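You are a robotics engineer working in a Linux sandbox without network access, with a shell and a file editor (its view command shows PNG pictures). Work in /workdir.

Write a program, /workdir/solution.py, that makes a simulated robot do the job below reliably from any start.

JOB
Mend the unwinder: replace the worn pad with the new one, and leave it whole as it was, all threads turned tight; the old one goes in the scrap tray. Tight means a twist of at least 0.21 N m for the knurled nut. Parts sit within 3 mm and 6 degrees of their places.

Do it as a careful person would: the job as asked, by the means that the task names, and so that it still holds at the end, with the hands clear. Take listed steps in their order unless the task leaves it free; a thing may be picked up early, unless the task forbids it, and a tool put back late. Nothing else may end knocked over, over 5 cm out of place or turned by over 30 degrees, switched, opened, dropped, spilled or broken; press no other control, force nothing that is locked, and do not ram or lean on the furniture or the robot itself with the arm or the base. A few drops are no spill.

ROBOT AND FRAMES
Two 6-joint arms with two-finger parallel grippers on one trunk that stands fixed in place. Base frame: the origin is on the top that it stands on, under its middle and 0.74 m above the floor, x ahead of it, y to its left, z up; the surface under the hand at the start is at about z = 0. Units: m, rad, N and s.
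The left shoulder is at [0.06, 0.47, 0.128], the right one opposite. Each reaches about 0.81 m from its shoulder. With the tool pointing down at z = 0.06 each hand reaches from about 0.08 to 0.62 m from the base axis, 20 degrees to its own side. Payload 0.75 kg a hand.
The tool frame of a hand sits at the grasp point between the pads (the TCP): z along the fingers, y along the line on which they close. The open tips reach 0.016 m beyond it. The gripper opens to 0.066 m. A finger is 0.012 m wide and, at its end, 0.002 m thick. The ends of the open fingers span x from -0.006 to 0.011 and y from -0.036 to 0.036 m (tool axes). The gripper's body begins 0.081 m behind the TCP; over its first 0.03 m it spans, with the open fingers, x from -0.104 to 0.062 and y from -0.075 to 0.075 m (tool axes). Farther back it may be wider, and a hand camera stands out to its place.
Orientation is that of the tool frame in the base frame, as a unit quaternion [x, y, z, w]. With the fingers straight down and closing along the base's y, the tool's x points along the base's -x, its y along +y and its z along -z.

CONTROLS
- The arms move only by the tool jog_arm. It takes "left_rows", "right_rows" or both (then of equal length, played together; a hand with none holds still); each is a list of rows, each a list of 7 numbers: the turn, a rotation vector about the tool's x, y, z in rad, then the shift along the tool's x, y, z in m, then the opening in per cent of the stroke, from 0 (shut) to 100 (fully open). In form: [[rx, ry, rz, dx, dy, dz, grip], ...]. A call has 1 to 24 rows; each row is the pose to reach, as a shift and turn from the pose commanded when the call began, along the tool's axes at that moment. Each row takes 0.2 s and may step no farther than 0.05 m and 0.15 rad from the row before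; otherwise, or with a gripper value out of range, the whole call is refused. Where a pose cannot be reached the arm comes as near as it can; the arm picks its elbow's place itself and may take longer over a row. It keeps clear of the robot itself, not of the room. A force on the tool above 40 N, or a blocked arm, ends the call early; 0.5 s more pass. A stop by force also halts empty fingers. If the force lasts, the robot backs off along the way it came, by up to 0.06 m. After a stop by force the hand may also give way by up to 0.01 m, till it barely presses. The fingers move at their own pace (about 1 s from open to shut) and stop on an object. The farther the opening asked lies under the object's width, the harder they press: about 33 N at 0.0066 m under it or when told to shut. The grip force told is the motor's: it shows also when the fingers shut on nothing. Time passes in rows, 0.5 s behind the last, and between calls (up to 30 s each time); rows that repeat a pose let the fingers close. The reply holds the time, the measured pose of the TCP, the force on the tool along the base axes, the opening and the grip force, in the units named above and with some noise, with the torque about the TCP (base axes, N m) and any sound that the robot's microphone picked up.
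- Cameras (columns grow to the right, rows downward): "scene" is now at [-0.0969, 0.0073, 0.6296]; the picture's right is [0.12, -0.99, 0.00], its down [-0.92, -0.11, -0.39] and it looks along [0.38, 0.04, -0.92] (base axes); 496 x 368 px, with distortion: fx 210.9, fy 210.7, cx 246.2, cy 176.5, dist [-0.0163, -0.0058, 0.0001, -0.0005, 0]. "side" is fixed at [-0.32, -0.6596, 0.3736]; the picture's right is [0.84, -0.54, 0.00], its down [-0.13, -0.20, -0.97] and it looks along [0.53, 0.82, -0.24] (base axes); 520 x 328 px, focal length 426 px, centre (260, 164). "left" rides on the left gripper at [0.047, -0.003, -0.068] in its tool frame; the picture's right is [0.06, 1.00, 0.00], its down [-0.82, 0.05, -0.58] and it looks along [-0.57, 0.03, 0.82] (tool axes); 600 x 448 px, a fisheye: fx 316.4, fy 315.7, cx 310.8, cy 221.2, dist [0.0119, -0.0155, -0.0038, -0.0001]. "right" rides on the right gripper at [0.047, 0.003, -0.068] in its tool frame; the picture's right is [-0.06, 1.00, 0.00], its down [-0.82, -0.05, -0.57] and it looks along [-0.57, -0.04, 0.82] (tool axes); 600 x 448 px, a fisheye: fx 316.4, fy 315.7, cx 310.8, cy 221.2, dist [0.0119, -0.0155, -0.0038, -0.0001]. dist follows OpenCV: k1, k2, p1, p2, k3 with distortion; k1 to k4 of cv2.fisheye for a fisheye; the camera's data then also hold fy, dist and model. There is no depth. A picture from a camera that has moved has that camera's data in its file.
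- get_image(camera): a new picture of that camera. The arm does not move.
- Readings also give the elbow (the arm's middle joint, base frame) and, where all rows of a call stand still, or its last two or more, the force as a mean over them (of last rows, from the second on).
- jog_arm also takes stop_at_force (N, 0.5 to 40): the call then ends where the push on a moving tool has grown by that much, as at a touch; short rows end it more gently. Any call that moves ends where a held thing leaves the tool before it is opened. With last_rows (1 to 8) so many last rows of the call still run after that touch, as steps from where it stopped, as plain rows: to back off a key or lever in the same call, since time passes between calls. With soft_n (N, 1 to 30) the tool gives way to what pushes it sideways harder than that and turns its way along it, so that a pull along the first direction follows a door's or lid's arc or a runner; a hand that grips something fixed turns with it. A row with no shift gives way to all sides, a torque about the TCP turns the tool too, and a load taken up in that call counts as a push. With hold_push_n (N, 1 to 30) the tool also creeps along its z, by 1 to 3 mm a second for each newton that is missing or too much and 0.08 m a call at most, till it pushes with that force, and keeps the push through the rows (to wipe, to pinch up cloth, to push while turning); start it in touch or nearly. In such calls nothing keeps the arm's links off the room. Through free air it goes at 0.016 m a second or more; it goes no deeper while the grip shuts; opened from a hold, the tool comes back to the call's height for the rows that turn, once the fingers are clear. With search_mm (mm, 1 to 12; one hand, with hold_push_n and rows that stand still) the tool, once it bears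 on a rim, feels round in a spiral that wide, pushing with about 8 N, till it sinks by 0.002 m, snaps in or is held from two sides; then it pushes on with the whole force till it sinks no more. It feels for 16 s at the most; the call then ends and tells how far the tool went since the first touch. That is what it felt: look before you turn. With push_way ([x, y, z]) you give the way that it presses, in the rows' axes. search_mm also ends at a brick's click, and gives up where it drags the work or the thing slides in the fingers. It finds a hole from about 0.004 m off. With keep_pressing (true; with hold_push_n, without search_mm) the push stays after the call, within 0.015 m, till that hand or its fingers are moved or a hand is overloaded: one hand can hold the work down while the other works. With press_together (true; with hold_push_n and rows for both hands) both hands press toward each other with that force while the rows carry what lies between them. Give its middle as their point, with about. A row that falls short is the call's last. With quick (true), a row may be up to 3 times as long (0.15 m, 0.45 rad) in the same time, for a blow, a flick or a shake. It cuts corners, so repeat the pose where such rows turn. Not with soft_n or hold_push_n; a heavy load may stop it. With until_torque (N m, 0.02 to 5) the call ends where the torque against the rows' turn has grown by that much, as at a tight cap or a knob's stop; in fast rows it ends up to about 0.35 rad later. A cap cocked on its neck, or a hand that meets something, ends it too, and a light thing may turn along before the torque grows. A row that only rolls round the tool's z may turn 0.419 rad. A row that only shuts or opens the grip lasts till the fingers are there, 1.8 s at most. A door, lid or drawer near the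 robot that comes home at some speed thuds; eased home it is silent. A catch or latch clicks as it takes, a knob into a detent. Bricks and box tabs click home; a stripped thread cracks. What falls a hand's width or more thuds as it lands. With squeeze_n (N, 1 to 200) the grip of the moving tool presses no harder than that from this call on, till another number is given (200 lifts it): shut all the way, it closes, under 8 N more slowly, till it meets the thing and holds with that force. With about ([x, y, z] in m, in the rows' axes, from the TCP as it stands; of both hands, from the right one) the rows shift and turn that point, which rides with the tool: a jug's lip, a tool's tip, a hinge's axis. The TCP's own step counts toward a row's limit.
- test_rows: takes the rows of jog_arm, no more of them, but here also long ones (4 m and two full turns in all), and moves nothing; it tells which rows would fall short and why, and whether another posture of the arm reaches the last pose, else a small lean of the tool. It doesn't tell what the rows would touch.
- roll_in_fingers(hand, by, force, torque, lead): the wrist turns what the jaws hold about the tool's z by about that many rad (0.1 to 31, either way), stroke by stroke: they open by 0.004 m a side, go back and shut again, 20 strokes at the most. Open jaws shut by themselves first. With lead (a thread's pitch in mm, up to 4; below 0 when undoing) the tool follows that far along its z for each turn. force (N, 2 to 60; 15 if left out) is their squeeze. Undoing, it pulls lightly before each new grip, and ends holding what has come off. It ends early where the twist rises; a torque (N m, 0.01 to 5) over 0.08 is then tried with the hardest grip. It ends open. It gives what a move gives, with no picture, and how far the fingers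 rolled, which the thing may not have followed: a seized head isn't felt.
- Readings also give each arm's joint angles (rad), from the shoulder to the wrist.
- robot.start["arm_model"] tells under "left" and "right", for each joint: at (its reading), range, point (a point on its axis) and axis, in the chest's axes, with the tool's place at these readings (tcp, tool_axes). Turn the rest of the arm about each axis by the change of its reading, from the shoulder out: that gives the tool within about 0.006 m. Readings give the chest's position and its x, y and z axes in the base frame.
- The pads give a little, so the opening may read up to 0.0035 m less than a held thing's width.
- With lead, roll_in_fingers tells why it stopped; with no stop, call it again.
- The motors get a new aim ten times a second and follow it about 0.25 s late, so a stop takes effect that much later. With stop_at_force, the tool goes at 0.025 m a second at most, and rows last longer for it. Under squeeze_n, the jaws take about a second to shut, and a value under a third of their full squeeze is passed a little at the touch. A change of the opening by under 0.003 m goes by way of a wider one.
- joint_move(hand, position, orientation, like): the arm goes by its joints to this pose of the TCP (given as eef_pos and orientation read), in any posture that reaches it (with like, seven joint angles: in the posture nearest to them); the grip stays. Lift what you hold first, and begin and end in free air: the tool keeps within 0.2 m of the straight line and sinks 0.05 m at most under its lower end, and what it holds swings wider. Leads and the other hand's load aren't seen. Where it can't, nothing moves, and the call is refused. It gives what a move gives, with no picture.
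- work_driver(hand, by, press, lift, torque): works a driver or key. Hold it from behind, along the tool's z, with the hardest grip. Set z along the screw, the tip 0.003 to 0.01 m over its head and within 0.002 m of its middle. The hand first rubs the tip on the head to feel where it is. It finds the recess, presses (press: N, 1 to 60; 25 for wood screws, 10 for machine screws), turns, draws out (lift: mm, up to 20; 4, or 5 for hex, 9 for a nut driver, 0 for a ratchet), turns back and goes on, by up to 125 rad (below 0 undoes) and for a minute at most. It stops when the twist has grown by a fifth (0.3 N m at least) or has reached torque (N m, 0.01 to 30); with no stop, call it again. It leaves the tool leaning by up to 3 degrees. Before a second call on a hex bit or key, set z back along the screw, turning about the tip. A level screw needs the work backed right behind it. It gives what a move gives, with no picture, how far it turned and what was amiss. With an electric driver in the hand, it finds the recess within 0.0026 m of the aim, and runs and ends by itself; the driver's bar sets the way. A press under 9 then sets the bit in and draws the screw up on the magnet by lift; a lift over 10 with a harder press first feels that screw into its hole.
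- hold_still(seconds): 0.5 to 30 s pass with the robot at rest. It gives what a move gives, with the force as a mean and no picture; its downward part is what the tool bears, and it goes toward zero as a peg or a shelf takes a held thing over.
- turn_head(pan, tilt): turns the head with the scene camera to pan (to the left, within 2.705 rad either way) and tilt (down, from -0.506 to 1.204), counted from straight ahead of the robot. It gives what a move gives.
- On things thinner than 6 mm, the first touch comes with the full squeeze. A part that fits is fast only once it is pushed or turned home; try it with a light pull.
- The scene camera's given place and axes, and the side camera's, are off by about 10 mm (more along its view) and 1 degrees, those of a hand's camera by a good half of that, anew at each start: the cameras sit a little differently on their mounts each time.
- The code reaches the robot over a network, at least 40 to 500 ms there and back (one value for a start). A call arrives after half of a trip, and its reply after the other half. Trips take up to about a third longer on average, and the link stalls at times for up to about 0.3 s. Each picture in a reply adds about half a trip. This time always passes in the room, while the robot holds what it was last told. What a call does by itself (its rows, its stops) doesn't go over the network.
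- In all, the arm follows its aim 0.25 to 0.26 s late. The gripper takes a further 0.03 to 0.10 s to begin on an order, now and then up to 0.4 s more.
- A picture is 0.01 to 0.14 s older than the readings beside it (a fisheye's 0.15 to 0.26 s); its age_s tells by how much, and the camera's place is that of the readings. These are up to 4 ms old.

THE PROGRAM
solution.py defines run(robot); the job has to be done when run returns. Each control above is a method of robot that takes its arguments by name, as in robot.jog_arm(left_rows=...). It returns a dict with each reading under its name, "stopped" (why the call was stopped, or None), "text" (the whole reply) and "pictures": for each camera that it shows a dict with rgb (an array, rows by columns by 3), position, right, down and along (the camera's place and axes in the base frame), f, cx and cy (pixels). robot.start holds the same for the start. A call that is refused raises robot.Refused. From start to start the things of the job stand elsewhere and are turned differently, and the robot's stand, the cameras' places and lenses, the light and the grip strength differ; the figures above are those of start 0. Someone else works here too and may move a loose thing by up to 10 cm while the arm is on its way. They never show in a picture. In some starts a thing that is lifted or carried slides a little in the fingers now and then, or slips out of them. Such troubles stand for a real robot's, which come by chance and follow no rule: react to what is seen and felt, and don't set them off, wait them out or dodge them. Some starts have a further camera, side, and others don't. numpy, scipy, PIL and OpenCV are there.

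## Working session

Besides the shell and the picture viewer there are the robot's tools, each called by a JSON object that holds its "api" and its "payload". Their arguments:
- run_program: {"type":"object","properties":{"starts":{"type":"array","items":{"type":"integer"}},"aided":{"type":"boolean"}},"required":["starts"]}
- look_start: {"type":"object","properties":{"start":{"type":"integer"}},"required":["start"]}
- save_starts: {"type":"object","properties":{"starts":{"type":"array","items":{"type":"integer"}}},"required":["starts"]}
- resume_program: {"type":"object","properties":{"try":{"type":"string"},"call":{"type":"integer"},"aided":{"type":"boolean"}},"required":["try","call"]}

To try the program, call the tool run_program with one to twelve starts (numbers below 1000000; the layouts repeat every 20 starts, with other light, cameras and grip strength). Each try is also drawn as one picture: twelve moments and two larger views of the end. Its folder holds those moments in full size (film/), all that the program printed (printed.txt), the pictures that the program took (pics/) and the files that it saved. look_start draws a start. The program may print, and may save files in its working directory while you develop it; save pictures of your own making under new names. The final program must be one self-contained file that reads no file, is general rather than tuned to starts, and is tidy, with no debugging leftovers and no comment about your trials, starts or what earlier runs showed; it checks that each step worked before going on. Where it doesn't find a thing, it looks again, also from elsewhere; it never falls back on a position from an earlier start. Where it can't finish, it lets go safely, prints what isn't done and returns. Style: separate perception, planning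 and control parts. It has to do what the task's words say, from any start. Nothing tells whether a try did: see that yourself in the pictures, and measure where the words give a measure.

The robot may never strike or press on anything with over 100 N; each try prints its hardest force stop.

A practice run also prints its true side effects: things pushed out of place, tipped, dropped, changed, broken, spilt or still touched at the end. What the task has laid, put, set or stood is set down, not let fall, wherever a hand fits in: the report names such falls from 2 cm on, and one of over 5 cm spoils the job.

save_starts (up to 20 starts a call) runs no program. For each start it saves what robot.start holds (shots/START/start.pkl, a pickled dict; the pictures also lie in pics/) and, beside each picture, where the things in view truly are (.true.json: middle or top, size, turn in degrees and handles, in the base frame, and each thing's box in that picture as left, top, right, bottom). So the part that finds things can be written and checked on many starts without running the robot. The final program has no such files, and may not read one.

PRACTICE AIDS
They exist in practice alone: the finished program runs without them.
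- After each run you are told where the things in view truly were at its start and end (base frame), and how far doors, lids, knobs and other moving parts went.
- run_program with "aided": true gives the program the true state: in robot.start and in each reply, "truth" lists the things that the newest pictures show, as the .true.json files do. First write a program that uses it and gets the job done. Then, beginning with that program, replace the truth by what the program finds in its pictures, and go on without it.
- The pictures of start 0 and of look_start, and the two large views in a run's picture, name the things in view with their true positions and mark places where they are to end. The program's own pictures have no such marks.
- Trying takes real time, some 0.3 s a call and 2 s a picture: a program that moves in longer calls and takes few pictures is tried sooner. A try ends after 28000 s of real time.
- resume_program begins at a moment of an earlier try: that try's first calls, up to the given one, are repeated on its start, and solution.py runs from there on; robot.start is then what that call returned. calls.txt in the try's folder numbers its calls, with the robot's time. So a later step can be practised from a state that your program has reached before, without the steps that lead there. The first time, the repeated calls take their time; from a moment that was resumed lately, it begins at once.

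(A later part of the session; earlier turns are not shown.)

```bash
cd /workdir && ls && wc -l src/*.py exp/x1.py && cat src/00_geometry.py src/10_models.py
```

```text
exp
pics
runs
shots
solution.py
src
start0
tools
view
  158 src/00_geometry.py
  196 src/10_models.py
  255 src/20_perception.py
  176 src/25_finding.py
  148 src/30_planning.py
  160 src/40_control.py
  373 src/50_job.py
   19 exp/x1.py
 1485 total
"""Replace the brake pad of the sticker unwinder.

The nut, sleeve, flange, roll and platter come off the spindle and are set down
on the table, the worn pad goes into the scrap tray, and the stack is rebuilt on
the new pad.  The arms' readings are some degrees off, so every pose is taken
from pictures: models of the things are fitted to the edges seen, and one filter
keeps the poses of the things, the cameras and the arms consistent.

Parts of this file: geometry, models, perception, planning, control, the job.
Units are m, rad, N and s; poses are 4 x 4 matrices in the base frame.
"""
from dataclasses import dataclass
from functools import partial

import cv2
import numpy as np
from scipy import ndimage
from scipy.spatial import ConvexHull, cKDTree

HANDS = ("left", "right")
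UP = np.array([0.0, 0.0, 1.0])
FULL_OPENING = 0.066


def other(hand):
    return HANDS[1 - HANDS.index(hand)]


class Failure(Exception):
    """A step of the job could not be done."""


class Mishap(Failure):
    """A step went wrong in a way that another try may put right."""


# ============================================================== geometry

def turn(vector):
    return cv2.Rodrigues(np.asarray(vector, float))[0]


def turn_vector(axes):
    spin = 0.5 * np.array([axes[2, 1] - axes[1, 2], axes[0, 2] - axes[2, 0], axes[1, 0] - axes[0, 1]])
    sine = np.linalg.norm(spin)
    angle = np.arctan2(sine, 0.5 * (np.trace(axes) - 1))
    if angle > 3.0:
        return cv2.Rodrigues(np.ascontiguousarray(axes))[0].ravel()
    return spin * angle / max(sine, 1e-12)


def make_pose(position=(0, 0, 0), axes=np.eye(3)):
    left, _, right = np.linalg.svd(axes)
    pose = np.eye(4)
    pose[:3, :3], pose[:3, 3] = left @ right, position
    return pose


def inverse(pose):
    return make_pose(-pose[:3, 3] @ pose[:3, :3], pose[:3, :3].T)


def transform(pose, points):
    return np.asarray(points) @ pose[:3, :3].T + pose[:3, 3]


def shifted(pose, shift):
    return make_pose(pose[:3, 3] + shift, pose[:3, :3])


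def raised(pose, height):
    return shifted(pose, height * UP)


def between(start, end, share):
    spin = turn_vector(end[:3, :3] @ start[:3, :3].T)
    return make_pose(start[:3, 3] + share * (end[:3, 3] - start[:3, 3]), turn(share * spin) @ start[:3, :3])


def gap(start, end):
    """Distance and angle between two poses."""
    return (np.linalg.norm(end[:3, 3] - start[:3, 3]),
            np.linalg.norm(turn_vector(end[:3, :3] @ start[:3, :3].T)))


def adjoint(pose):
    """Maps a twist (turn, shift) in the pose's own axes to one about the base origin."""
    axes = pose[:3, :3]
    return np.block([[axes, np.zeros((3, 3))], [np.cross(pose[:3, 3], axes.T).T, axes]])


def wrapped(angle):
    return (angle + np.pi) % (2 * np.pi) - np.pi


def heading(yaw):
    return np.array([np.cos(yaw), np.sin(yaw), 0.0])


def bearing(start, end):
    return np.arctan2(end[1] - start[1], end[0] - start[0])


def tool_axes(yaw, pitch=0.0):
    """Fingers down, camera behind them as seen along yaw; pitch leans the fingers forward."""
    return turn(yaw * UP) @ turn([0, np.pi - pitch, 0])


def tool_yaw(pose):
    return np.arctan2(-pose[0, 1], pose[1, 1])


def lean(pose):
    """Angle between a pose's z axis and the vertical."""
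    return np.arccos(np.clip(pose[2, 2], -1, 1))


class Kinematics:
    """The six turning joints of one arm."""

    def __init__(self, model, chest):
        self.joints = [j for j, (low, high) in enumerate(model["range"]) if high > low]
        axes = np.array(model["axis"])[self.joints] @ chest[:3, :3].T
        self.axes = axes / np.linalg.norm(axes, axis=1, keepdims=True)
        self.points = transform(chest, np.array(model["point"])[self.joints])
        self.zero = np.array(model["at"])[self.joints]
        self.limits = np.array(model["range"])[self.joints]
        self.home = chest @ make_pose(model["tcp"], np.array(model["tool_axes"]).T)
        self.shoulder = self.points[1]
        self.senses = np.sign([self.axes[0] @ UP, -self.axes[5] @ self.home[:3, 2]])  # of waist and roll, seen from above

    def forward(self, angles):
        """The tool's pose, and each joint's twist about the base origin as columns."""
        moved, axes, points = np.eye(4), [], []
        for axis, point, angle in zip(self.axes, self.points, angles - self.zero):
            axes.append(moved[:3, :3] @ axis)
            points.append(transform(moved, point))
            step = np.eye(4)
            step[:3, :3] = turn(axis * angle)
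            step[:3, 3] = point - step[:3, :3] @ point
            moved = moved @ step
        return moved @ self.home, np.vstack([np.transpose(axes), np.cross(points, axes).T])

    def solve(self, pose, seed=None):
        """Joint angles near the seed (or with the elbow up) that give the pose, or None."""
        swing = bearing(self.shoulder, pose[:3, 3])
        waist, roll = self.senses * [swing, wrapped(tool_yaw(pose) - swing)]
        angles = np.array([waist, 0.2, 1.5, 0.0, 1.2, roll] if seed is None else seed)
        for _ in range(40):
            now, twists = self.forward(angles)
            error = np.r_[0.2 * turn_vector(pose[:3, :3] @ now[:3, :3].T), pose[:3, 3] - now[:3, 3]]
            if np.abs(error).max() < 2e-5:
                inside = (angles > self.limits[:, 0] + 0.03) & (angles < self.limits[:, 1] - 0.03)
                return angles if inside.all() else None
            slope = np.vstack([0.2 * twists[:3], twists[3:] + np.cross(twists[:3].T, now[:3, 3]).T])
            step = np.linalg.solve(slope.T @ slope + 1e-5 * np.eye(6), slope.T @ error)
            angles += step / max(1.0, np.abs(step).max() / 0.3)
        return None


# ================================================================ models

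def ring_samples(centre, radius, height, count):
    angles = np.arange(count) * 2 * np.pi / count
    outward = np.c_[np.cos(angles), np.sin(angles), np.zeros(count)]
    return np.r_[centre, height] + radius * outward, np.cross(UP, outward), outward


def line_samples(start, end, count):
    start, end = np.asarray(start, float), np.asarray(end, float)
    shares = (np.arange(count)[:, None] + 0.5) / count
    return start + shares * (end - start), np.tile((end - start) / np.linalg.norm(end - start), (count, 1))


def joined(pieces):
    """Stacks pieces of (points, tangents, weight) into three arrays."""
    return (np.vstack([piece[0] for piece in pieces]), np.vstack([piece[1] for piece in pieces]),
            np.concatenate([np.broadcast_to(piece[2], len(piece[0])) for piece in pieces]))


@dataclass(frozen=True)
class Solid:
    """Upright cylinders (radius, bottom, top[, x, y]), a bore, and a slab with rounded edges."""
    cylinders: tuple = ()
    bore: float = 0.0
    slab: tuple = ()  # x from, x to, y from, y to, height, rounding
    rounding: float = 0.0008

    @property
    def height(self):
        return max(cylinder[2] for cylinder in self.cylinders)

    @property
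    def radius(self):
        return max(cylinder[0] for cylinder in self.cylinders)

    def edges(self, eye, pixel):
        """Points, tangents and weights of the edges facing the eye; pixel is a pixel's size there."""
        pieces = self._slab_edges(eye, pixel) if self.slab else []
        for radius, bottom, top, *centre in self.cylinders:
            pieces += self._cylinder_edges(np.array(centre or [0, 0]), radius, bottom, top, eye, pixel)
        if self.bore and eye[2] > self.height:
            count = int(np.clip(2 * self.bore / pixel, 8, 60))
            pieces.append((*ring_samples([0, 0], self.bore, self.height, count)[:2], 0.7))
        return joined(pieces)

    def _cylinder_edges(self, centre, radius, bottom, top, eye, pixel):
        pieces = []
        for height, face in ((top, UP), (bottom, -UP)):
            points, tangents, outward = ring_samples(centre, radius, height, int(np.clip(1.6 * radius / pixel, 8, 120)))
            sight = (eye - points) / np.linalg.norm(eye - points, axis=1, keepdims=True)
            wall_slant, face_slant = np.sum(sight * outward, axis=1), sight @ face
            outline = (wall_slant > 0) != (face_slant > 0)
            crease = (face_slant > 0) & (wall_slant * (top - bottom) > 5 * pixel)
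            grazing = np.arctan2(np.abs(wall_slant), np.abs(face_slant))[:, None]
            points = points + self.rounding * ((np.cos(grazing) - 1) * outward + (np.sin(grazing) - 1) * face)
            pieces.append((points[outline], tangents[outline], 1.0))
            pieces.append((points[crease], tangents[crease], 0.3))
        away = np.linalg.norm(eye[:2] - centre)
        if away > radius:
            count = int((top - bottom) * away / np.linalg.norm(eye - np.r_[centre, top]) / (3 * pixel))
            for side in (-1, 1) if count else ():
                foot = np.r_[centre, 0] + radius * heading(bearing(centre, eye) + side * np.arccos(radius / away))
                pieces.append((*line_samples(foot + bottom * UP, foot + top * UP, count), 1.0))
        return pieces

    def _slab_edges(self, eye, pixel):
        x0, x1, y0, y1, height, rounding = self.slab
        corners = np.array([[x0, y0, 0], [x1, y0, 0], [x1, y1, 0], [x0, y1, 0]])
        pieces = []
        for start, end in zip(corners, np.roll(corners, -1, axis=0)):
            length = np.linalg.norm(end - start)
            along = (end - start) / length
            outward = np.cross(along, UP)
            beyond = (eye - start) @ outward
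            level = rounding if beyond > 0 else height - rounding
            grazing = (eye[2] - level) * outward - (beyond + rounding) * UP
            offset = level * UP + rounding * (grazing / np.linalg.norm(grazing) - outward)
            count = int(np.clip(length / (6 * pixel), 6, 50))
            pieces.append((*line_samples(start + offset + 0.008 * along, end + offset - 0.008 * along, count), 1.0))
        return pieces

    def hides(self, points, eye):
        """Which points lie behind a cylinder as seen from the eye."""
        hidden = np.zeros(len(points), bool)
        sight = eye - points
        rise = np.where(np.abs(sight[:, 2]) < 1e-9, 1e-9, sight[:, 2])
        run = np.sum(sight[:, :2] ** 2, axis=1) + 1e-15
        for radius, bottom, top, *centre in self.cylinders:
            offset = points[:, :2] - (centre or [0, 0])
            middle = -np.sum(offset * sight[:, :2], axis=1) / run
            spread = middle ** 2 - (np.sum(offset ** 2, axis=1) - (radius - 3e-4) ** 2) / run
            half = np.sqrt(np.maximum(spread, 0))
            ends = (np.array([[bottom + 3e-4], [top - 3e-4]]) - points[:, 2]) / rise
            enter = np.maximum(np.maximum(middle - half, ends.min(axis=0)), 0)
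            leave = np.minimum(np.minimum(middle + half, ends.max(axis=0)), 1)
            hidden |= leave > enter
        return hidden

    def distance(self, points):
        """How far outside the solid each point lies."""
        beyond = [np.c_[np.linalg.norm(points[:, :2] - (centre or [0, 0]), axis=1) - radius, bottom - points[:, 2],
                        points[:, 2] - top] for radius, bottom, top, *centre in self.cylinders]
        if self.slab:
            x0, x1, y0, y1, height, _ = self.slab
            beyond.append(np.maximum([x0, y0, 0] - points, points - [x1, y1, height]))
        return np.linalg.norm(np.maximum(beyond, 0), axis=2).min(axis=0)


@dataclass(frozen=True)
class Fingers:
    """Both fingers at one opening, in the tool frame."""
    opening: float

    REACH = 0.016
    OUTLINE = (  # of the finger on +y as the hand's camera sees it: from, to, samples
        ((-0.0001, 0.0, 0.016), (0.0084, 0.0, 0.016), 8),
        ((-0.0213, 0.0057, -0.040), (-0.0008, 0.0, 0.016), 28),
        ((0.0091, 0.0016, 0.016), (0.0161, 0.0177, -0.020), 22))
    HULL = ConvexHull([(x, y, z) for xs, ys, z in (((-0.0018, 0.0101), (-0.0008, 0.0026), 0.017),
                                                   ((-0.0150, 0.0171), (0.0027, 0.0187), -0.020),
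                                                   ((-0.0320, 0.0320), (0.0070, 0.0380), -0.065))
                       for x in xs for y in ys])
    BODY = np.array([(x, y, z) for x in np.linspace(-0.104, 0.062, 10) for y in np.linspace(-0.075, 0.075, 9)
                     for z in (-0.081, -0.11, -0.15) if x > -0.05 or abs(y) < 0.04])

    def _placed(self, points, side):
        return (np.asarray(points) + [0, self.opening / 2, 0]) * [1, side, 1]

    def balls(self):
        """Middles and radii of balls that cover the fingers and the gripper's body with a margin."""
        tip, waist, root = self.HULL.points.reshape(3, 4, 3)
        finger = np.vstack([*np.linspace(tip, waist, 6), *np.linspace(waist, root, 4)[1:]])
        points = np.vstack([self._placed(finger, -1), self._placed(finger, 1), self.BODY])
        return points, np.interp(points[:, 2], [-0.081, self.REACH], [0.013, 0.003])

    def edges(self, eye, pixel):
        return joined([(*line_samples(self._placed(start, side), self._placed(end, side), count), 1.0)
                       for side in (-1, 1) for start, end, count in self.OUTLINE])

    def hides(self, points, eye):
        hidden = np.zeros(len(points), bool)
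        normals, offsets = self.HULL.equations[:, :3], self.HULL.equations[:, 3]
        for side in (-1, 1):
            outside = (points * [1, side, 1] - [0, self.opening / 2, 0]) @ normals.T + offsets
            rate = ((eye - points) * [1, side, 1]) @ normals.T + 1e-12
            crossing = -outside / rate
            hidden |= np.where(rate < 0, crossing, 0).max(axis=1) < np.where(rate > 0, crossing, 1).min(axis=1)
        return hidden


SPINDLE_TOP = 0.129


@dataclass(frozen=True)
class Part:
    """A part of the stack, with its origin in the middle of its underside."""
    name: str
    solid: Solid       # its last cylinder is the one gripped
    seat: float        # height of its underside in the assembled unwinder
    hold: float        # height of the fingertips over its underside
    pitch: float = 0.0  # of the tool, so that the gripper's body passes beside the spindle
    entry: float = SPINDLE_TOP  # height at which its bore meets what it goes over
    fingertip: tuple = (0.004, 0.0, Fingers.REACH)  # the point of the tool that lies on its axis

    @property
    def width(self):
        return 2 * self.solid.cylinders[-1][0]


UNWINDER = Solid(cylinders=((0.004, 0.026, SPINDLE_TOP), (0.019, 0.008, 0.026), (0.0055, 0.008, 0.049, 0.028, -0.0985)),
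                 slab=(-0.0602, 0.0602, -0.1154, 0.0754, 0.0077, 0.003))
TRAY = Solid(slab=(-0.05, 0.05, -0.065, 0.065, 0.025, 0.001))
TRAY_FLOOR = 0.004
MAST = Solid(((0.05, 0.0, 0.065), (0.036, 0.065, 0.115),
              *((0.03, z, z + 0.04, 0.04 - 0.45 * z, 0.0) for z in np.arange(0.11, 0.5, 0.04))))
PAD = Solid(((0.027, 0.0, 0.010),), bore=0.0053)

NUT = Part("nut", Solid(((0.0075, 0.0, 0.0055), (0.0158, 0.0055, 0.017)), bore=0.0044), 0.117, 0.003,
           fingertip=(0.0005, 0.0, Fingers.REACH))
SLEEVE = Part("sleeve", Solid(((0.0106, 0.0, 0.018),), bore=0.0047), 0.099, 0.008)
FLANGE = Part("flange", Solid(((0.05, 0.0, 0.0044), (0.0145, 0.0044, 0.019)), bore=0.0046), 0.080, 0.010)
ROLL = Part("roll", Solid(((0.029, 0.0, 0.040),), bore=0.0148), 0.040, 0.028, entry=0.074)
PLATTER = Part("platter", Solid(((0.05, 0.0, 0.0044), (0.012, 0.0044, 0.038)), bore=0.0046), 0.036, 0.024)
WORN_PAD = Part("worn pad", PAD, 0.026, 0.0045, pitch=0.55)
NEW_PAD = Part("new pad", PAD, 0.026, 0.0045, pitch=0.55)
STACK = (PLATTER, ROLL, FLANGE, SLEEVE, NUT)
PARTS = {part.name: part for part in (WORN_PAD, NEW_PAD) + STACK}

TONES = {  # log brightness, log red over green and log green over blue, less those of the table
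    "table": (0.0, 0.0, 0.0), "unwinder": (-0.45, -0.23, -0.28),
    "nut": (-0.3, 0.82, -0.18), "sleeve": (0.45, -0.2, -0.22), "flange": (-0.15, -0.7, -0.74),
    "roll": (0.48, -0.18, -0.16), "platter": (0.4, -0.2, -0.25), "worn pad": (-0.5, -0.15, -0.2),
    "new pad": (0.5, -0.18, -0.14)}
```

```bash
cd /workdir && cat src/20_perception.py src/25_finding.py
```

```text
# ============================================================ perception

class Picture:
    """One picture with its lens."""

    def __init__(self, shot):
        self.rgb = np.ascontiguousarray(shot["rgb"])
        self.lab = cv2.GaussianBlur(cv2.cvtColor(self.rgb.astype(np.float32) / 255, cv2.COLOR_RGB2Lab), (0, 0), 0.6)
        self.tones = np.log(self.rgb.astype(np.float32) + 6) @ np.float32([[1 / 3, 1, 0], [1 / 3, -1, 1], [1 / 3, 0, -1]])
        self.focal = np.array([shot["f"], shot.get("fy", shot["f"])])
        self.centre = np.array([shot["cx"], shot["cy"]])
        self.size = np.array(self.rgb.shape[1::-1])
        self.fisheye = shot.get("model") == "fisheye"
        self.dist = np.array(shot.get("dist", np.zeros(5)), float)
        self.told_pose = make_pose(shot["position"], np.transpose([shot["right"], shot["down"], shot["along"]]))

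    def project(self, points):
        """Pixels of points given in the camera's axes."""
        flat, depth = points[..., :2], points[..., 2:]
        if self.fisheye:
            away = np.linalg.norm(flat, axis=-1, keepdims=True) + 1e-12
            angle = np.minimum(np.arctan2(away, depth), 1.3)
            return self.centre + self.focal * flat / away * angle * np.polyval([*self.dist[::-1], 1], angle ** 2)
        k1, k2, p1, p2, k3 = self.dist
        flat = flat / np.maximum(depth, 1e-3)
        square = np.minimum(np.sum(flat ** 2, axis=-1, keepdims=True), 3.0)
        bent = flat * (np.polyval([k3, k2, k1, 1], square) + 2 * (flat @ [[p2], [p1]])) + square * [p2, p1]
        return self.centre + self.focal * bent

    def shows(self, pixels):
        inside = np.all((pixels > 4) & (pixels < self.size - 5), axis=-1)
        if self.fisheye:
            inside &= np.linalg.norm(pixels - self.centre, axis=-1) < 0.98 * self.focal[0]
        return inside

    def sample(self, image, pixels):
        return cv2.remap(image, pixels.astype(np.float32), None, cv2.INTER_LINEAR, borderMode=cv2.BORDER_REPLICATE)

    def nearest_edges(self, pixels, normals, spread):
        """Offset along each normal of the likeliest edge, and that edge's contrast."""
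        steps = np.arange(-2 * int(2.5 * spread + 2), 2 * int(2.5 * spread + 2) + 1) / 2
        lines = pixels[:, None] + steps[:, None] * normals[:, None]
        along = (normals[:, ::-1] * [-1, 1])[:, None]
        colours = sum(self.sample(self.lab, lines + side * along) for side in (-1.2, 0, 1.2)) / 3
        contrast = np.linalg.norm(colours[:, 2:] - colours[:, :-2], axis=2)
        before, here, after, steps = contrast[:, :-2], contrast[:, 1:-1], contrast[:, 2:], steps[2:-2]
        merit = ((here >= before) & (here > after)) * np.minimum(here, 25) * np.exp(-0.5 * (steps / spread) ** 2)
        best = np.arange(len(pixels)), merit.argmax(axis=1)
        bend = np.minimum(before[best] - 2 * here[best] + after[best], -1e-6)
        finer = np.clip(0.25 * (before[best] - after[best]) / bend, -0.25, 0.25)
        return steps[best[1]] + finer, here[best] * (merit[best] > 0)

    def edge_support(self, pixels, normals):
        """Mean contrast across each row of trial edge pixels."""
        smooth = cv2.GaussianBlur(self.lab, (0, 0), 1.3)
        across = sum(self.sample(cv2.Sobel(smooth, -1, *order, ksize=1), pixels) * normals[:, axis, None]
                     for axis, order in enumerate(((1, 0), (0, 1))))
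        return np.mean(np.minimum(np.linalg.norm(across, axis=2), 10) * self.shows(pixels), axis=1)


@dataclass
class Edges:
    """Model edges as one camera should see them."""
    points: np.ndarray   # in the camera's axes
    pixels: np.ndarray
    normals: np.ndarray  # in the picture
    weights: np.ndarray
    slopes: np.ndarray   # pixels along the normal for each entry of the state
    sway: np.ndarray     # shift of their middle, in the camera's axes, for each entry of the state


class World:
    """Where everything is believed to be, with one covariance over all of it.

    A hand's state is the offsets of its joints from their readings; any other
    frame's state is a small twist of its pose relative to its parent.
    """

    CAMERAS = {"left": "left camera", "right": "right camera", "scene": "scene camera"}
    EDGE_NOISE = 1.5  # pixels; neighbouring samples share their errors

    def __init__(self, kinematics, angles):
        self.kinematics = kinematics
        self.angles = dict(angles)
        self.offsets = {hand: np.zeros(6) for hand in HANDS}
        self.shapes = {"unwinder": UNWINDER, "tray": TRAY, **{name: part.solid for name, part in PARTS.items()}}
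        self.parents, self.locals = {}, {}
        names = [*HANDS, *self.CAMERAS.values(), *self.shapes]
        self.slots = {name: slice(6 * index, 6 * index + 6) for index, name in enumerate(names)}
        self.covariance = np.zeros((6 * len(names),) * 2)
        for hand in HANDS:
            tool, twists = kinematics[hand].forward(self.angles[hand])
            at_tcp = np.linalg.solve(adjoint(tool), twists)[3:]
            self.covariance[self.slots[hand], self.slots[hand]] = np.linalg.inv(
                np.eye(6) / 0.05 ** 2 + at_tcp.T @ at_tcp / 0.007 ** 2)

    def put(self, name, parent, local, turn_doubt, shift_doubt):
        """Sets a frame's pose anew, with standard deviations along its own axes."""
        self.parents[name], self.locals[name] = parent, local
        self.covariance[self.slots[name]] = self.covariance[:, self.slots[name]] = 0
        self.doubt(name, np.r_[np.broadcast_to(turn_doubt, 3), np.broadcast_to(shift_doubt, 3)])

    def forget(self, name):
        self.parents.pop(name, None)
        self.locals.pop(name, None)

    def doubt(self, name, deviations):
        self.covariance[self.slots[name], self.slots[name]] += np.diag(np.square(deviations))

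    def read_arm(self, hand, angles, opening):
        """Takes new readings; a joint that has moved may have crossed its play or bent otherwise."""
        travel = np.abs(angles - self.angles[hand])
        self.doubt(hand, 0.0002 + np.minimum(travel, 0.0025) + 0.008 * np.sqrt(travel))
        self.angles[hand], self.shapes[hand] = angles, Fingers(opening)

    def children(self, parent):
        return [name for name, own in self.parents.items() if own == parent and name in self.shapes]

    def frame(self, name):
        """A frame's pose, and its twist about the base origin for each entry of the state."""
        twists = np.zeros((6, len(self.covariance)))
        if name is None:
            return np.eye(4), twists
        if name in HANDS:
            pose, twists[:, self.slots[name]] = self.kinematics[name].forward(self.angles[name] + self.offsets[name])
            return pose, twists
        parent, twists = self.frame(self.parents[name])
        pose = parent @ self.locals[name]
        twists[:, self.slots[name]] = adjoint(pose)
        return pose, twists

    def pose(self, name):
        return self.frame(name)[0]

    def position(self, name):
        return self.pose(name)[:3, 3]

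    def state(self):
        return dict(self.offsets), dict(self.locals), dict(self.parents), self.covariance.copy()

    def restore(self, state):
        self.offsets, self.locals, self.parents = (dict(entry) for entry in state[:3])
        self.covariance = state[3].copy()

    def _shift_state(self, step):
        for hand in HANDS:
            self.offsets[hand] = self.offsets[hand] + step[self.slots[hand]]
        for name, local in self.locals.items():
            twist = step[self.slots[name]]
            self.locals[name] = local @ make_pose(twist[3:], turn(twist[:3]))

    def sight(self, camera, name, local, seen):
        """Takes in that a point of a thing shows where the camera would now see the point seen."""
        (eye, eye_twists), (pose, twists) = self.frame(self.CAMERAS[camera]), self.frame(name)
        point, twists = transform(pose, local), twists - eye_twists
        across = np.linalg.svd([seen - eye[:3, 3]])[2][1:]
        slopes = across @ (twists[3:] + np.cross(twists[:3].T, point).T)
        gain = self.covariance @ slopes.T @ np.linalg.inv(slopes @ self.covariance @ slopes.T + 0.004 ** 2 * np.eye(2))
        self._shift_state(gain @ across @ (seen - point))
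        self.covariance = self.covariance - gain @ slopes @ self.covariance

    def hidden(self, points, eye, but=()):
        """Which points (base frame) are covered by a known thing or by fingers."""
        hidden = np.zeros(len(points), bool)
        for name, shape in self.shapes.items():
            if name not in but and (name in HANDS or name in self.locals):
                back = inverse(self.pose(name))
                hidden |= shape.hides(transform(back, points), transform(back, eye))
        return hidden

    def edges(self, picture, camera, names):
        """The visible edges of the named things, or None where there are too few."""
        eye_pose, eye_twists = self.frame(self.CAMERAS[camera])
        eye, to_camera = eye_pose[:3, 3], inverse(eye_pose)
        pieces, twists = [], []
        for name in names:
            pose, own_twists = self.frame(name)
            pixel = np.linalg.norm(pose[:3, 3] - eye) / picture.focal[0]
            points, tangents, weights = self.shapes[name].edges(transform(inverse(pose), eye), pixel)
            pieces.append((transform(pose, points), tangents @ pose[:3, :3].T, weights))
            twists.append(own_twists - eye_twists)
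        owners = np.repeat(np.arange(len(names)), [len(piece[0]) for piece in pieces])
        points, tangents, weights = joined(pieces)
        seen = picture.shows(picture.project(transform(to_camera, points)))
        seen &= ~self.hidden(points, eye, but=set(names) & set(HANDS))
        if seen.sum() < 12:
            return None
        points, tangents, weights, twists = points[seen], tangents[seen], weights[seen], np.array(twists)[owners[seen]]
        local = transform(to_camera, points)
        pixels = picture.project(local)
        lens = np.stack([picture.project(local + 1e-5 * axis) - pixels for axis in eye_pose[:3, :3]], axis=2) / 1e-5
        normals = np.einsum("nij,nj->ni", lens, tangents)[:, ::-1] * [1, -1]
        normals /= np.linalg.norm(normals, axis=1, keepdims=True) + 1e-12
        pull = np.einsum("ni,nij->nj", normals, lens)
        slopes = np.einsum("ni,nij->nj", np.c_[np.cross(points, pull), pull], twists)
        twist = twists.mean(axis=0)
        sway = to_camera[:3, :3] @ (twist[3:] + np.cross(twist[:3].T, points.mean(axis=0)).T)
        return Edges(local, pixels, normals, weights, slopes, sway)

    def _search(self, picture, edges):
        """Slides the edges over their likely range; gives the best offset of each along its normal."""
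        variances, axes = np.linalg.eigh(edges.sway @ self.covariance @ edges.sway.T)
        deviations = np.sqrt(np.maximum(variances, 1e-12))
        every = max(1, len(edges.points) // 100)
        points, normals = edges.points[::every], edges.normals[::every]
        ranges = []
        for deviation, axis in zip(deviations, axes.T):
            moved = picture.project(points + deviation * axis) - edges.pixels[::every]
            count = int(min(3.2 * np.sqrt(np.mean(np.sum(moved * normals, axis=1) ** 2)) / 1.5, 14))
            ranges.append(np.linspace(-3.2, 3.2, 2 * count + 1) if count else np.zeros(1))
        grid = np.stack(np.meshgrid(*ranges), axis=-1).reshape(-1, 3)
        grid = grid[np.linalg.norm(grid, axis=1) < 3.9]
        shifts = (grid * deviations) @ axes.T
        support = picture.edge_support(picture.project(points + shifts[:, None]), normals)
        best = shifts[np.argmax(support * (1 - 0.012 * np.sum(grid ** 2, axis=1)))]
        return np.sum((picture.project(edges.points + best) - edges.pixels) * edges.normals, axis=1)

    def _solve(self, edges, offsets, weights, spread, so_far):
        """One robust filter step; gives the change of the state and the new covariance."""
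        slopes, step = edges.slopes, np.zeros(len(so_far))
        left = np.zeros(len(offsets)) if spread > 3 else offsets
        for _ in range(4):
            trust = weights / (1 + (2 * left / spread) ** 2) / max(self.EDGE_NOISE, 0.7 * spread) ** 2
            posterior = np.linalg.solve(np.eye(len(step)) + self.covariance @ (slopes.T * trust) @ slopes, self.covariance)
            step = posterior @ (slopes.T @ (trust * (offsets + slopes @ so_far))) - so_far
            left = offsets - slopes @ step
        return step, (posterior + posterior.T) / 2

    def fit(self, picture, camera, names, least=0.5):
        """Fits the named things to a picture.

        Gives the share of their edges that was found; under least, nothing is changed.
        """
        before, so_far, share = self.state(), np.zeros(len(self.covariance)), 0.0
        for spread in (None, 3.5, 2.5, 1.8, 1.3, 1.0, 1.0):
            edges = self.edges(picture, camera, names)
            if edges is None:
                share = 0.0
                break
            if spread is None:
                step, posterior = self._solve(edges, self._search(picture, edges), edges.weights, 4.0, so_far)
            else:
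                offsets, contrast = picture.nearest_edges(edges.pixels, edges.normals, spread)
                weights = edges.weights * np.clip((contrast - 1.5) / 8, 0, 1)
                step, posterior = self._solve(edges, offsets, weights, spread, so_far)
                share = np.average((np.abs(offsets) < 1.0) & (contrast > 3), weights=edges.weights)
            self._shift_state(step)
            so_far += step
        if share < least or share == 0:
            self.restore(before)
        else:
            self.covariance = posterior
        return share


class TopView:
    """A picture laid flat on a level plane over the table."""

    CELL = 0.003
    CORNER = np.array([-0.3, -0.63])
    PLACES = CORNER + CELL * np.moveaxis(np.mgrid[:340, :420], 0, -1)

    def __init__(self, world, picture, camera, height):
        self.points = np.dstack([self.PLACES, np.full(self.PLACES.shape[:2], height)])
        local = transform(inverse(world.pose(World.CAMERAS[camera])), self.points)
        pixels = picture.project(local)
        self.shown = picture.shows(pixels) & (local[..., 2] > 0.02)
        self.tones = picture.sample(picture.tones, pixels)
        wood = self.shown & np.all(np.abs(self.PLACES - [0.17, 0]) < [0.22, 0.36], axis=2)
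        wood &= np.all((self.tones > [3.7, 0.05, 0.12]) & (self.tones < [5.4, 0.6, 0.75]), axis=2)
        self.tones -= np.median(self.tones[wood], axis=0) if wood.sum() > 200 else np.float32([4.9, 0.24, 0.3])
        for _ in range(4):  # the table's colour drifts with shade and glare
            bare = (self.likeness("table") > 0.5).astype(np.float32)
            self.tones -= cv2.blur(self.tones * bare[..., None], (31, 31)) / (cv2.blur(bare, (31, 31))[..., None] + 0.05)

    @classmethod
    def look_up(cls, grid, points):
        cells = np.clip(np.round((points[..., :2] - cls.CORNER) / cls.CELL), 0, np.array(grid.shape) - 1).astype(int)
        return grid[cells[..., 0], cells[..., 1]]

    def likeness(self, name):
        """How much each cell looks like the named thing, from 0 to 1."""
        tone = np.array(TONES[name])
        leeway = np.r_[1.0 if name == "table" else 0.35, 0.1 + 0.25 * np.abs(tone[1:])]
        return (np.exp(-0.5 * np.sum(((self.tones - tone) / leeway) ** 2, axis=2)) * self.shown).astype(np.float32)

    def discs(self, name, near=None, within=np.inf, on_table=True):
        """Middles of the round patches that look like the named part, best first."""
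        solid, likeness = PARTS[name].solid, self.likeness(name)
        size = int((1.2 * solid.radius + 0.012) / self.CELL) + 1
        away = self.CELL * np.hypot(*np.mgrid[-size:size + 1, -size:size + 1])
        inside, around = (away > 0.8 * solid.bore) & (away < 0.9 * solid.radius), away > 1.1 * solid.radius + 0.003
        around &= away < size * self.CELL
        score = cv2.filter2D(likeness, -1, inside / inside.sum() - around / around.sum())
        peaks = (score > 0.2) & (score == ndimage.maximum_filter(score, size))
        if on_table:
            peaks &= cv2.filter2D(self.likeness("table"), -1, around / around.sum()) > 0.15
        if near is not None:
            peaks &= np.linalg.norm(self.PLACES - near[:2], axis=2) < within
        return self.points[peaks][np.argsort(-score[peaks])]


def best_fit(world, picture, camera, guesses, least):
    """Tries each guess, which sets the world up and names what to fit, and keeps the best."""
    before = best = world.state()
    best_share = 0.0
    for guess in guesses:
        world.restore(before)
        share = world.fit(picture, camera, guess(), least)
        if share >= max(least, best_share):
            best, best_share = world.state(), share
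        if best_share > 0.9:
            break
    world.restore(best)
    return best_share > 0


def assembly(world):
    return ["unwinder", *world.children("unwinder")]


def seat(world, part, doubt=0.0003):
    world.put(part.name, "unwinder", make_pose(part.seat * UP), [0.003, 0.003, 0], doubt)


def stand(world, name, position, doubt, yaw=0.0):
    world.put(name, None, make_pose(position, turn(yaw * UP)), [0, 0, 8 * doubt * (name not in PARTS)], [doubt, doubt, 0])


def find_unwinder(world, picture, camera):
    """Finds the whole unwinder by its blue flange and the plate under it."""
    flange_top = (FLANGE.seat + FLANGE.solid.cylinders[0][2]) * UP
    view = TopView(world, picture, camera, UNWINDER.slab[4])
    plate = view.likeness("unwinder") - view.likeness("table")
    x0, x1, y0, y1 = UNWINDER.slab[:4]
    samples = np.array([(x, y, 0) for x in np.linspace(x0, x1, 20) for y in np.linspace(y0, y1, 30)])

    def guess(seen, twist):
        if "unwinder" in world.locals:
            world.sight(camera, "unwinder", flange_top, seen)
        else:
            yaw = max(np.arange(0, 2 * np.pi, 0.04),
                      key=lambda yaw: TopView.look_up(plate, seen + samples @ turn(yaw * UP).T).mean())
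            stand(world, "unwinder", seen - flange_top, 0.01, yaw + twist)
            for part in (WORN_PAD, *STACK):
                seat(world, part)
        return assembly(world)

    twists = (0,) if "unwinder" in world.locals else (0, 0.1, -0.1)
    discs = TopView(world, picture, camera, flange_top[2]).discs(FLANGE.name, on_table=False)
    return best_fit(world, picture, camera, [partial(guess, seen, twist) for seen in discs[:2] for twist in twists], 0.65)


def find_tray(world, picture, camera):
    """Finds the tray as an orange rectangle of its size."""
    view = TopView(world, picture, camera, 0.6 * TRAY.slab[4])
    orange = view.shown & (view.tones[..., 1] > 0.17) & (view.tones[..., 2] > -0.08)
    patches, count = ndimage.label(ndimage.binary_opening(ndimage.binary_fill_holes(ndimage.binary_closing(orange, iterations=2))))

    def guess(middle, size, degrees):
        stand(world, "tray", (*middle, 0), 0.007, np.radians(degrees + 90 * (size[0] > size[1])))
        return ["tray"]

    boxes = [cv2.minAreaRect(view.PLACES[patches == patch].astype(np.float32)) for patch in range(1, count + 1)]
    boxes = [box for box in boxes if np.abs(np.sort(box[1]) - 2 * np.array(TRAY.slab[1:4:2])).max() < 0.025]
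    return best_fit(world, picture, camera, [partial(guess, *box) for box in boxes], 0.35)


def find_standing(world, picture, camera, part, near=None, within=np.inf):
    """Finds a part that stands upright on the table, apart from the other things."""
    def guess(seen):
        stand(world, part.name, seen * [1, 1, 0], 0.004)
        return [part.name]

    widest = max(part.solid.cylinders)
    discs = TopView(world, picture, camera, widest[2]).discs(part.name, near, within)
    for name in world.children(None):
        if name != part.name:
            local = transform(inverse(world.pose(name)), discs * [1, 1, 0] + 0.002 * UP)
            discs = discs[world.shapes[name].distance(local) > 0.5 * part.solid.radius]
    return best_fit(world, picture, camera, [partial(guess, seen) for seen in discs[:5]], 0.6)


def find_held(world, picture, camera, part):
    """Finds a part in the fingers again; it may have swung about the line between them or slid."""
    local = world.locals[part.name]

    def guess(swing, slide):
        pivot = make_pose(part.fingertip)
        world.locals[part.name] = pivot @ make_pose([0, 0, slide], turn([0, swing, 0])) @ inverse(pivot) @ local
        world.doubt(part.name, [0.015, 0.015, 0, 0.0005, 0.0005, 0.001])
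        if swing or slide:
            world.doubt(part.name, [0.08, 0.08, 0, 0.003, 0.003, 0.003])
        return [part.name]

    moves = [(swing, slide) for slide in (0.001, 0.007) for swing in (0, 0.2, -0.2, 0.4, -0.4, 0.6, -0.6)]
    return (best_fit(world, picture, camera, [partial(guess, 0, 0)], 0.62)
            or best_fit(world, picture, camera, [partial(guess, *move) for move in moves], 0.5))


def find_on_spindle(world, picture, camera, part, height):
    """Measures a part that should sit on the spindle near the given height."""
    def guess(rise):
        world.put(part.name, "unwinder", make_pose((height + rise) * UP), [0.02, 0.02, 0], [0.0007, 0.0007, 0.002])
        return [part.name]

    return best_fit(world, picture, camera, [partial(guess, rise) for rise in (0, 0.004)], 0.6)


class Table:
    """Where the table is bare, and how high the unknown things on it may be."""

    SLOPE, HIGHEST = 2.5, 0.28

    def __init__(self, world, picture):
        bare = self.update(world, picture)
        floor, eye = TopView(world, picture, "scene", 0.0).points.reshape(-1, 3), world.position("scene camera")
        known = world.hidden(floor, eye, but=HANDS) | MAST.hides(floor, eye)
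        for name in world.children(None):
            for height in (0.0, world.shapes[name].slab[4]) if world.shapes[name].slab else ():
                known |= world.shapes[name].distance(transform(inverse(world.pose(name)), floor + (eye - floor) * height / eye[2])) == 0
        clear = bare | ndimage.binary_dilation(known.reshape(bare.shape), iterations=4)
        self.heights = np.minimum(self.SLOPE * TopView.CELL * ndimage.distance_transform_edt(~clear), self.HIGHEST)

    def update(self, world, picture):
        likeness = TopView(world, picture, "scene", 0.0).likeness("table")
        bare = ~ndimage.binary_opening(likeness < 0.4, np.ones((3, 3)), border_value=1)
        self.room = TopView.CELL * ndimage.distance_transform_edt(bare)
        return bare
```

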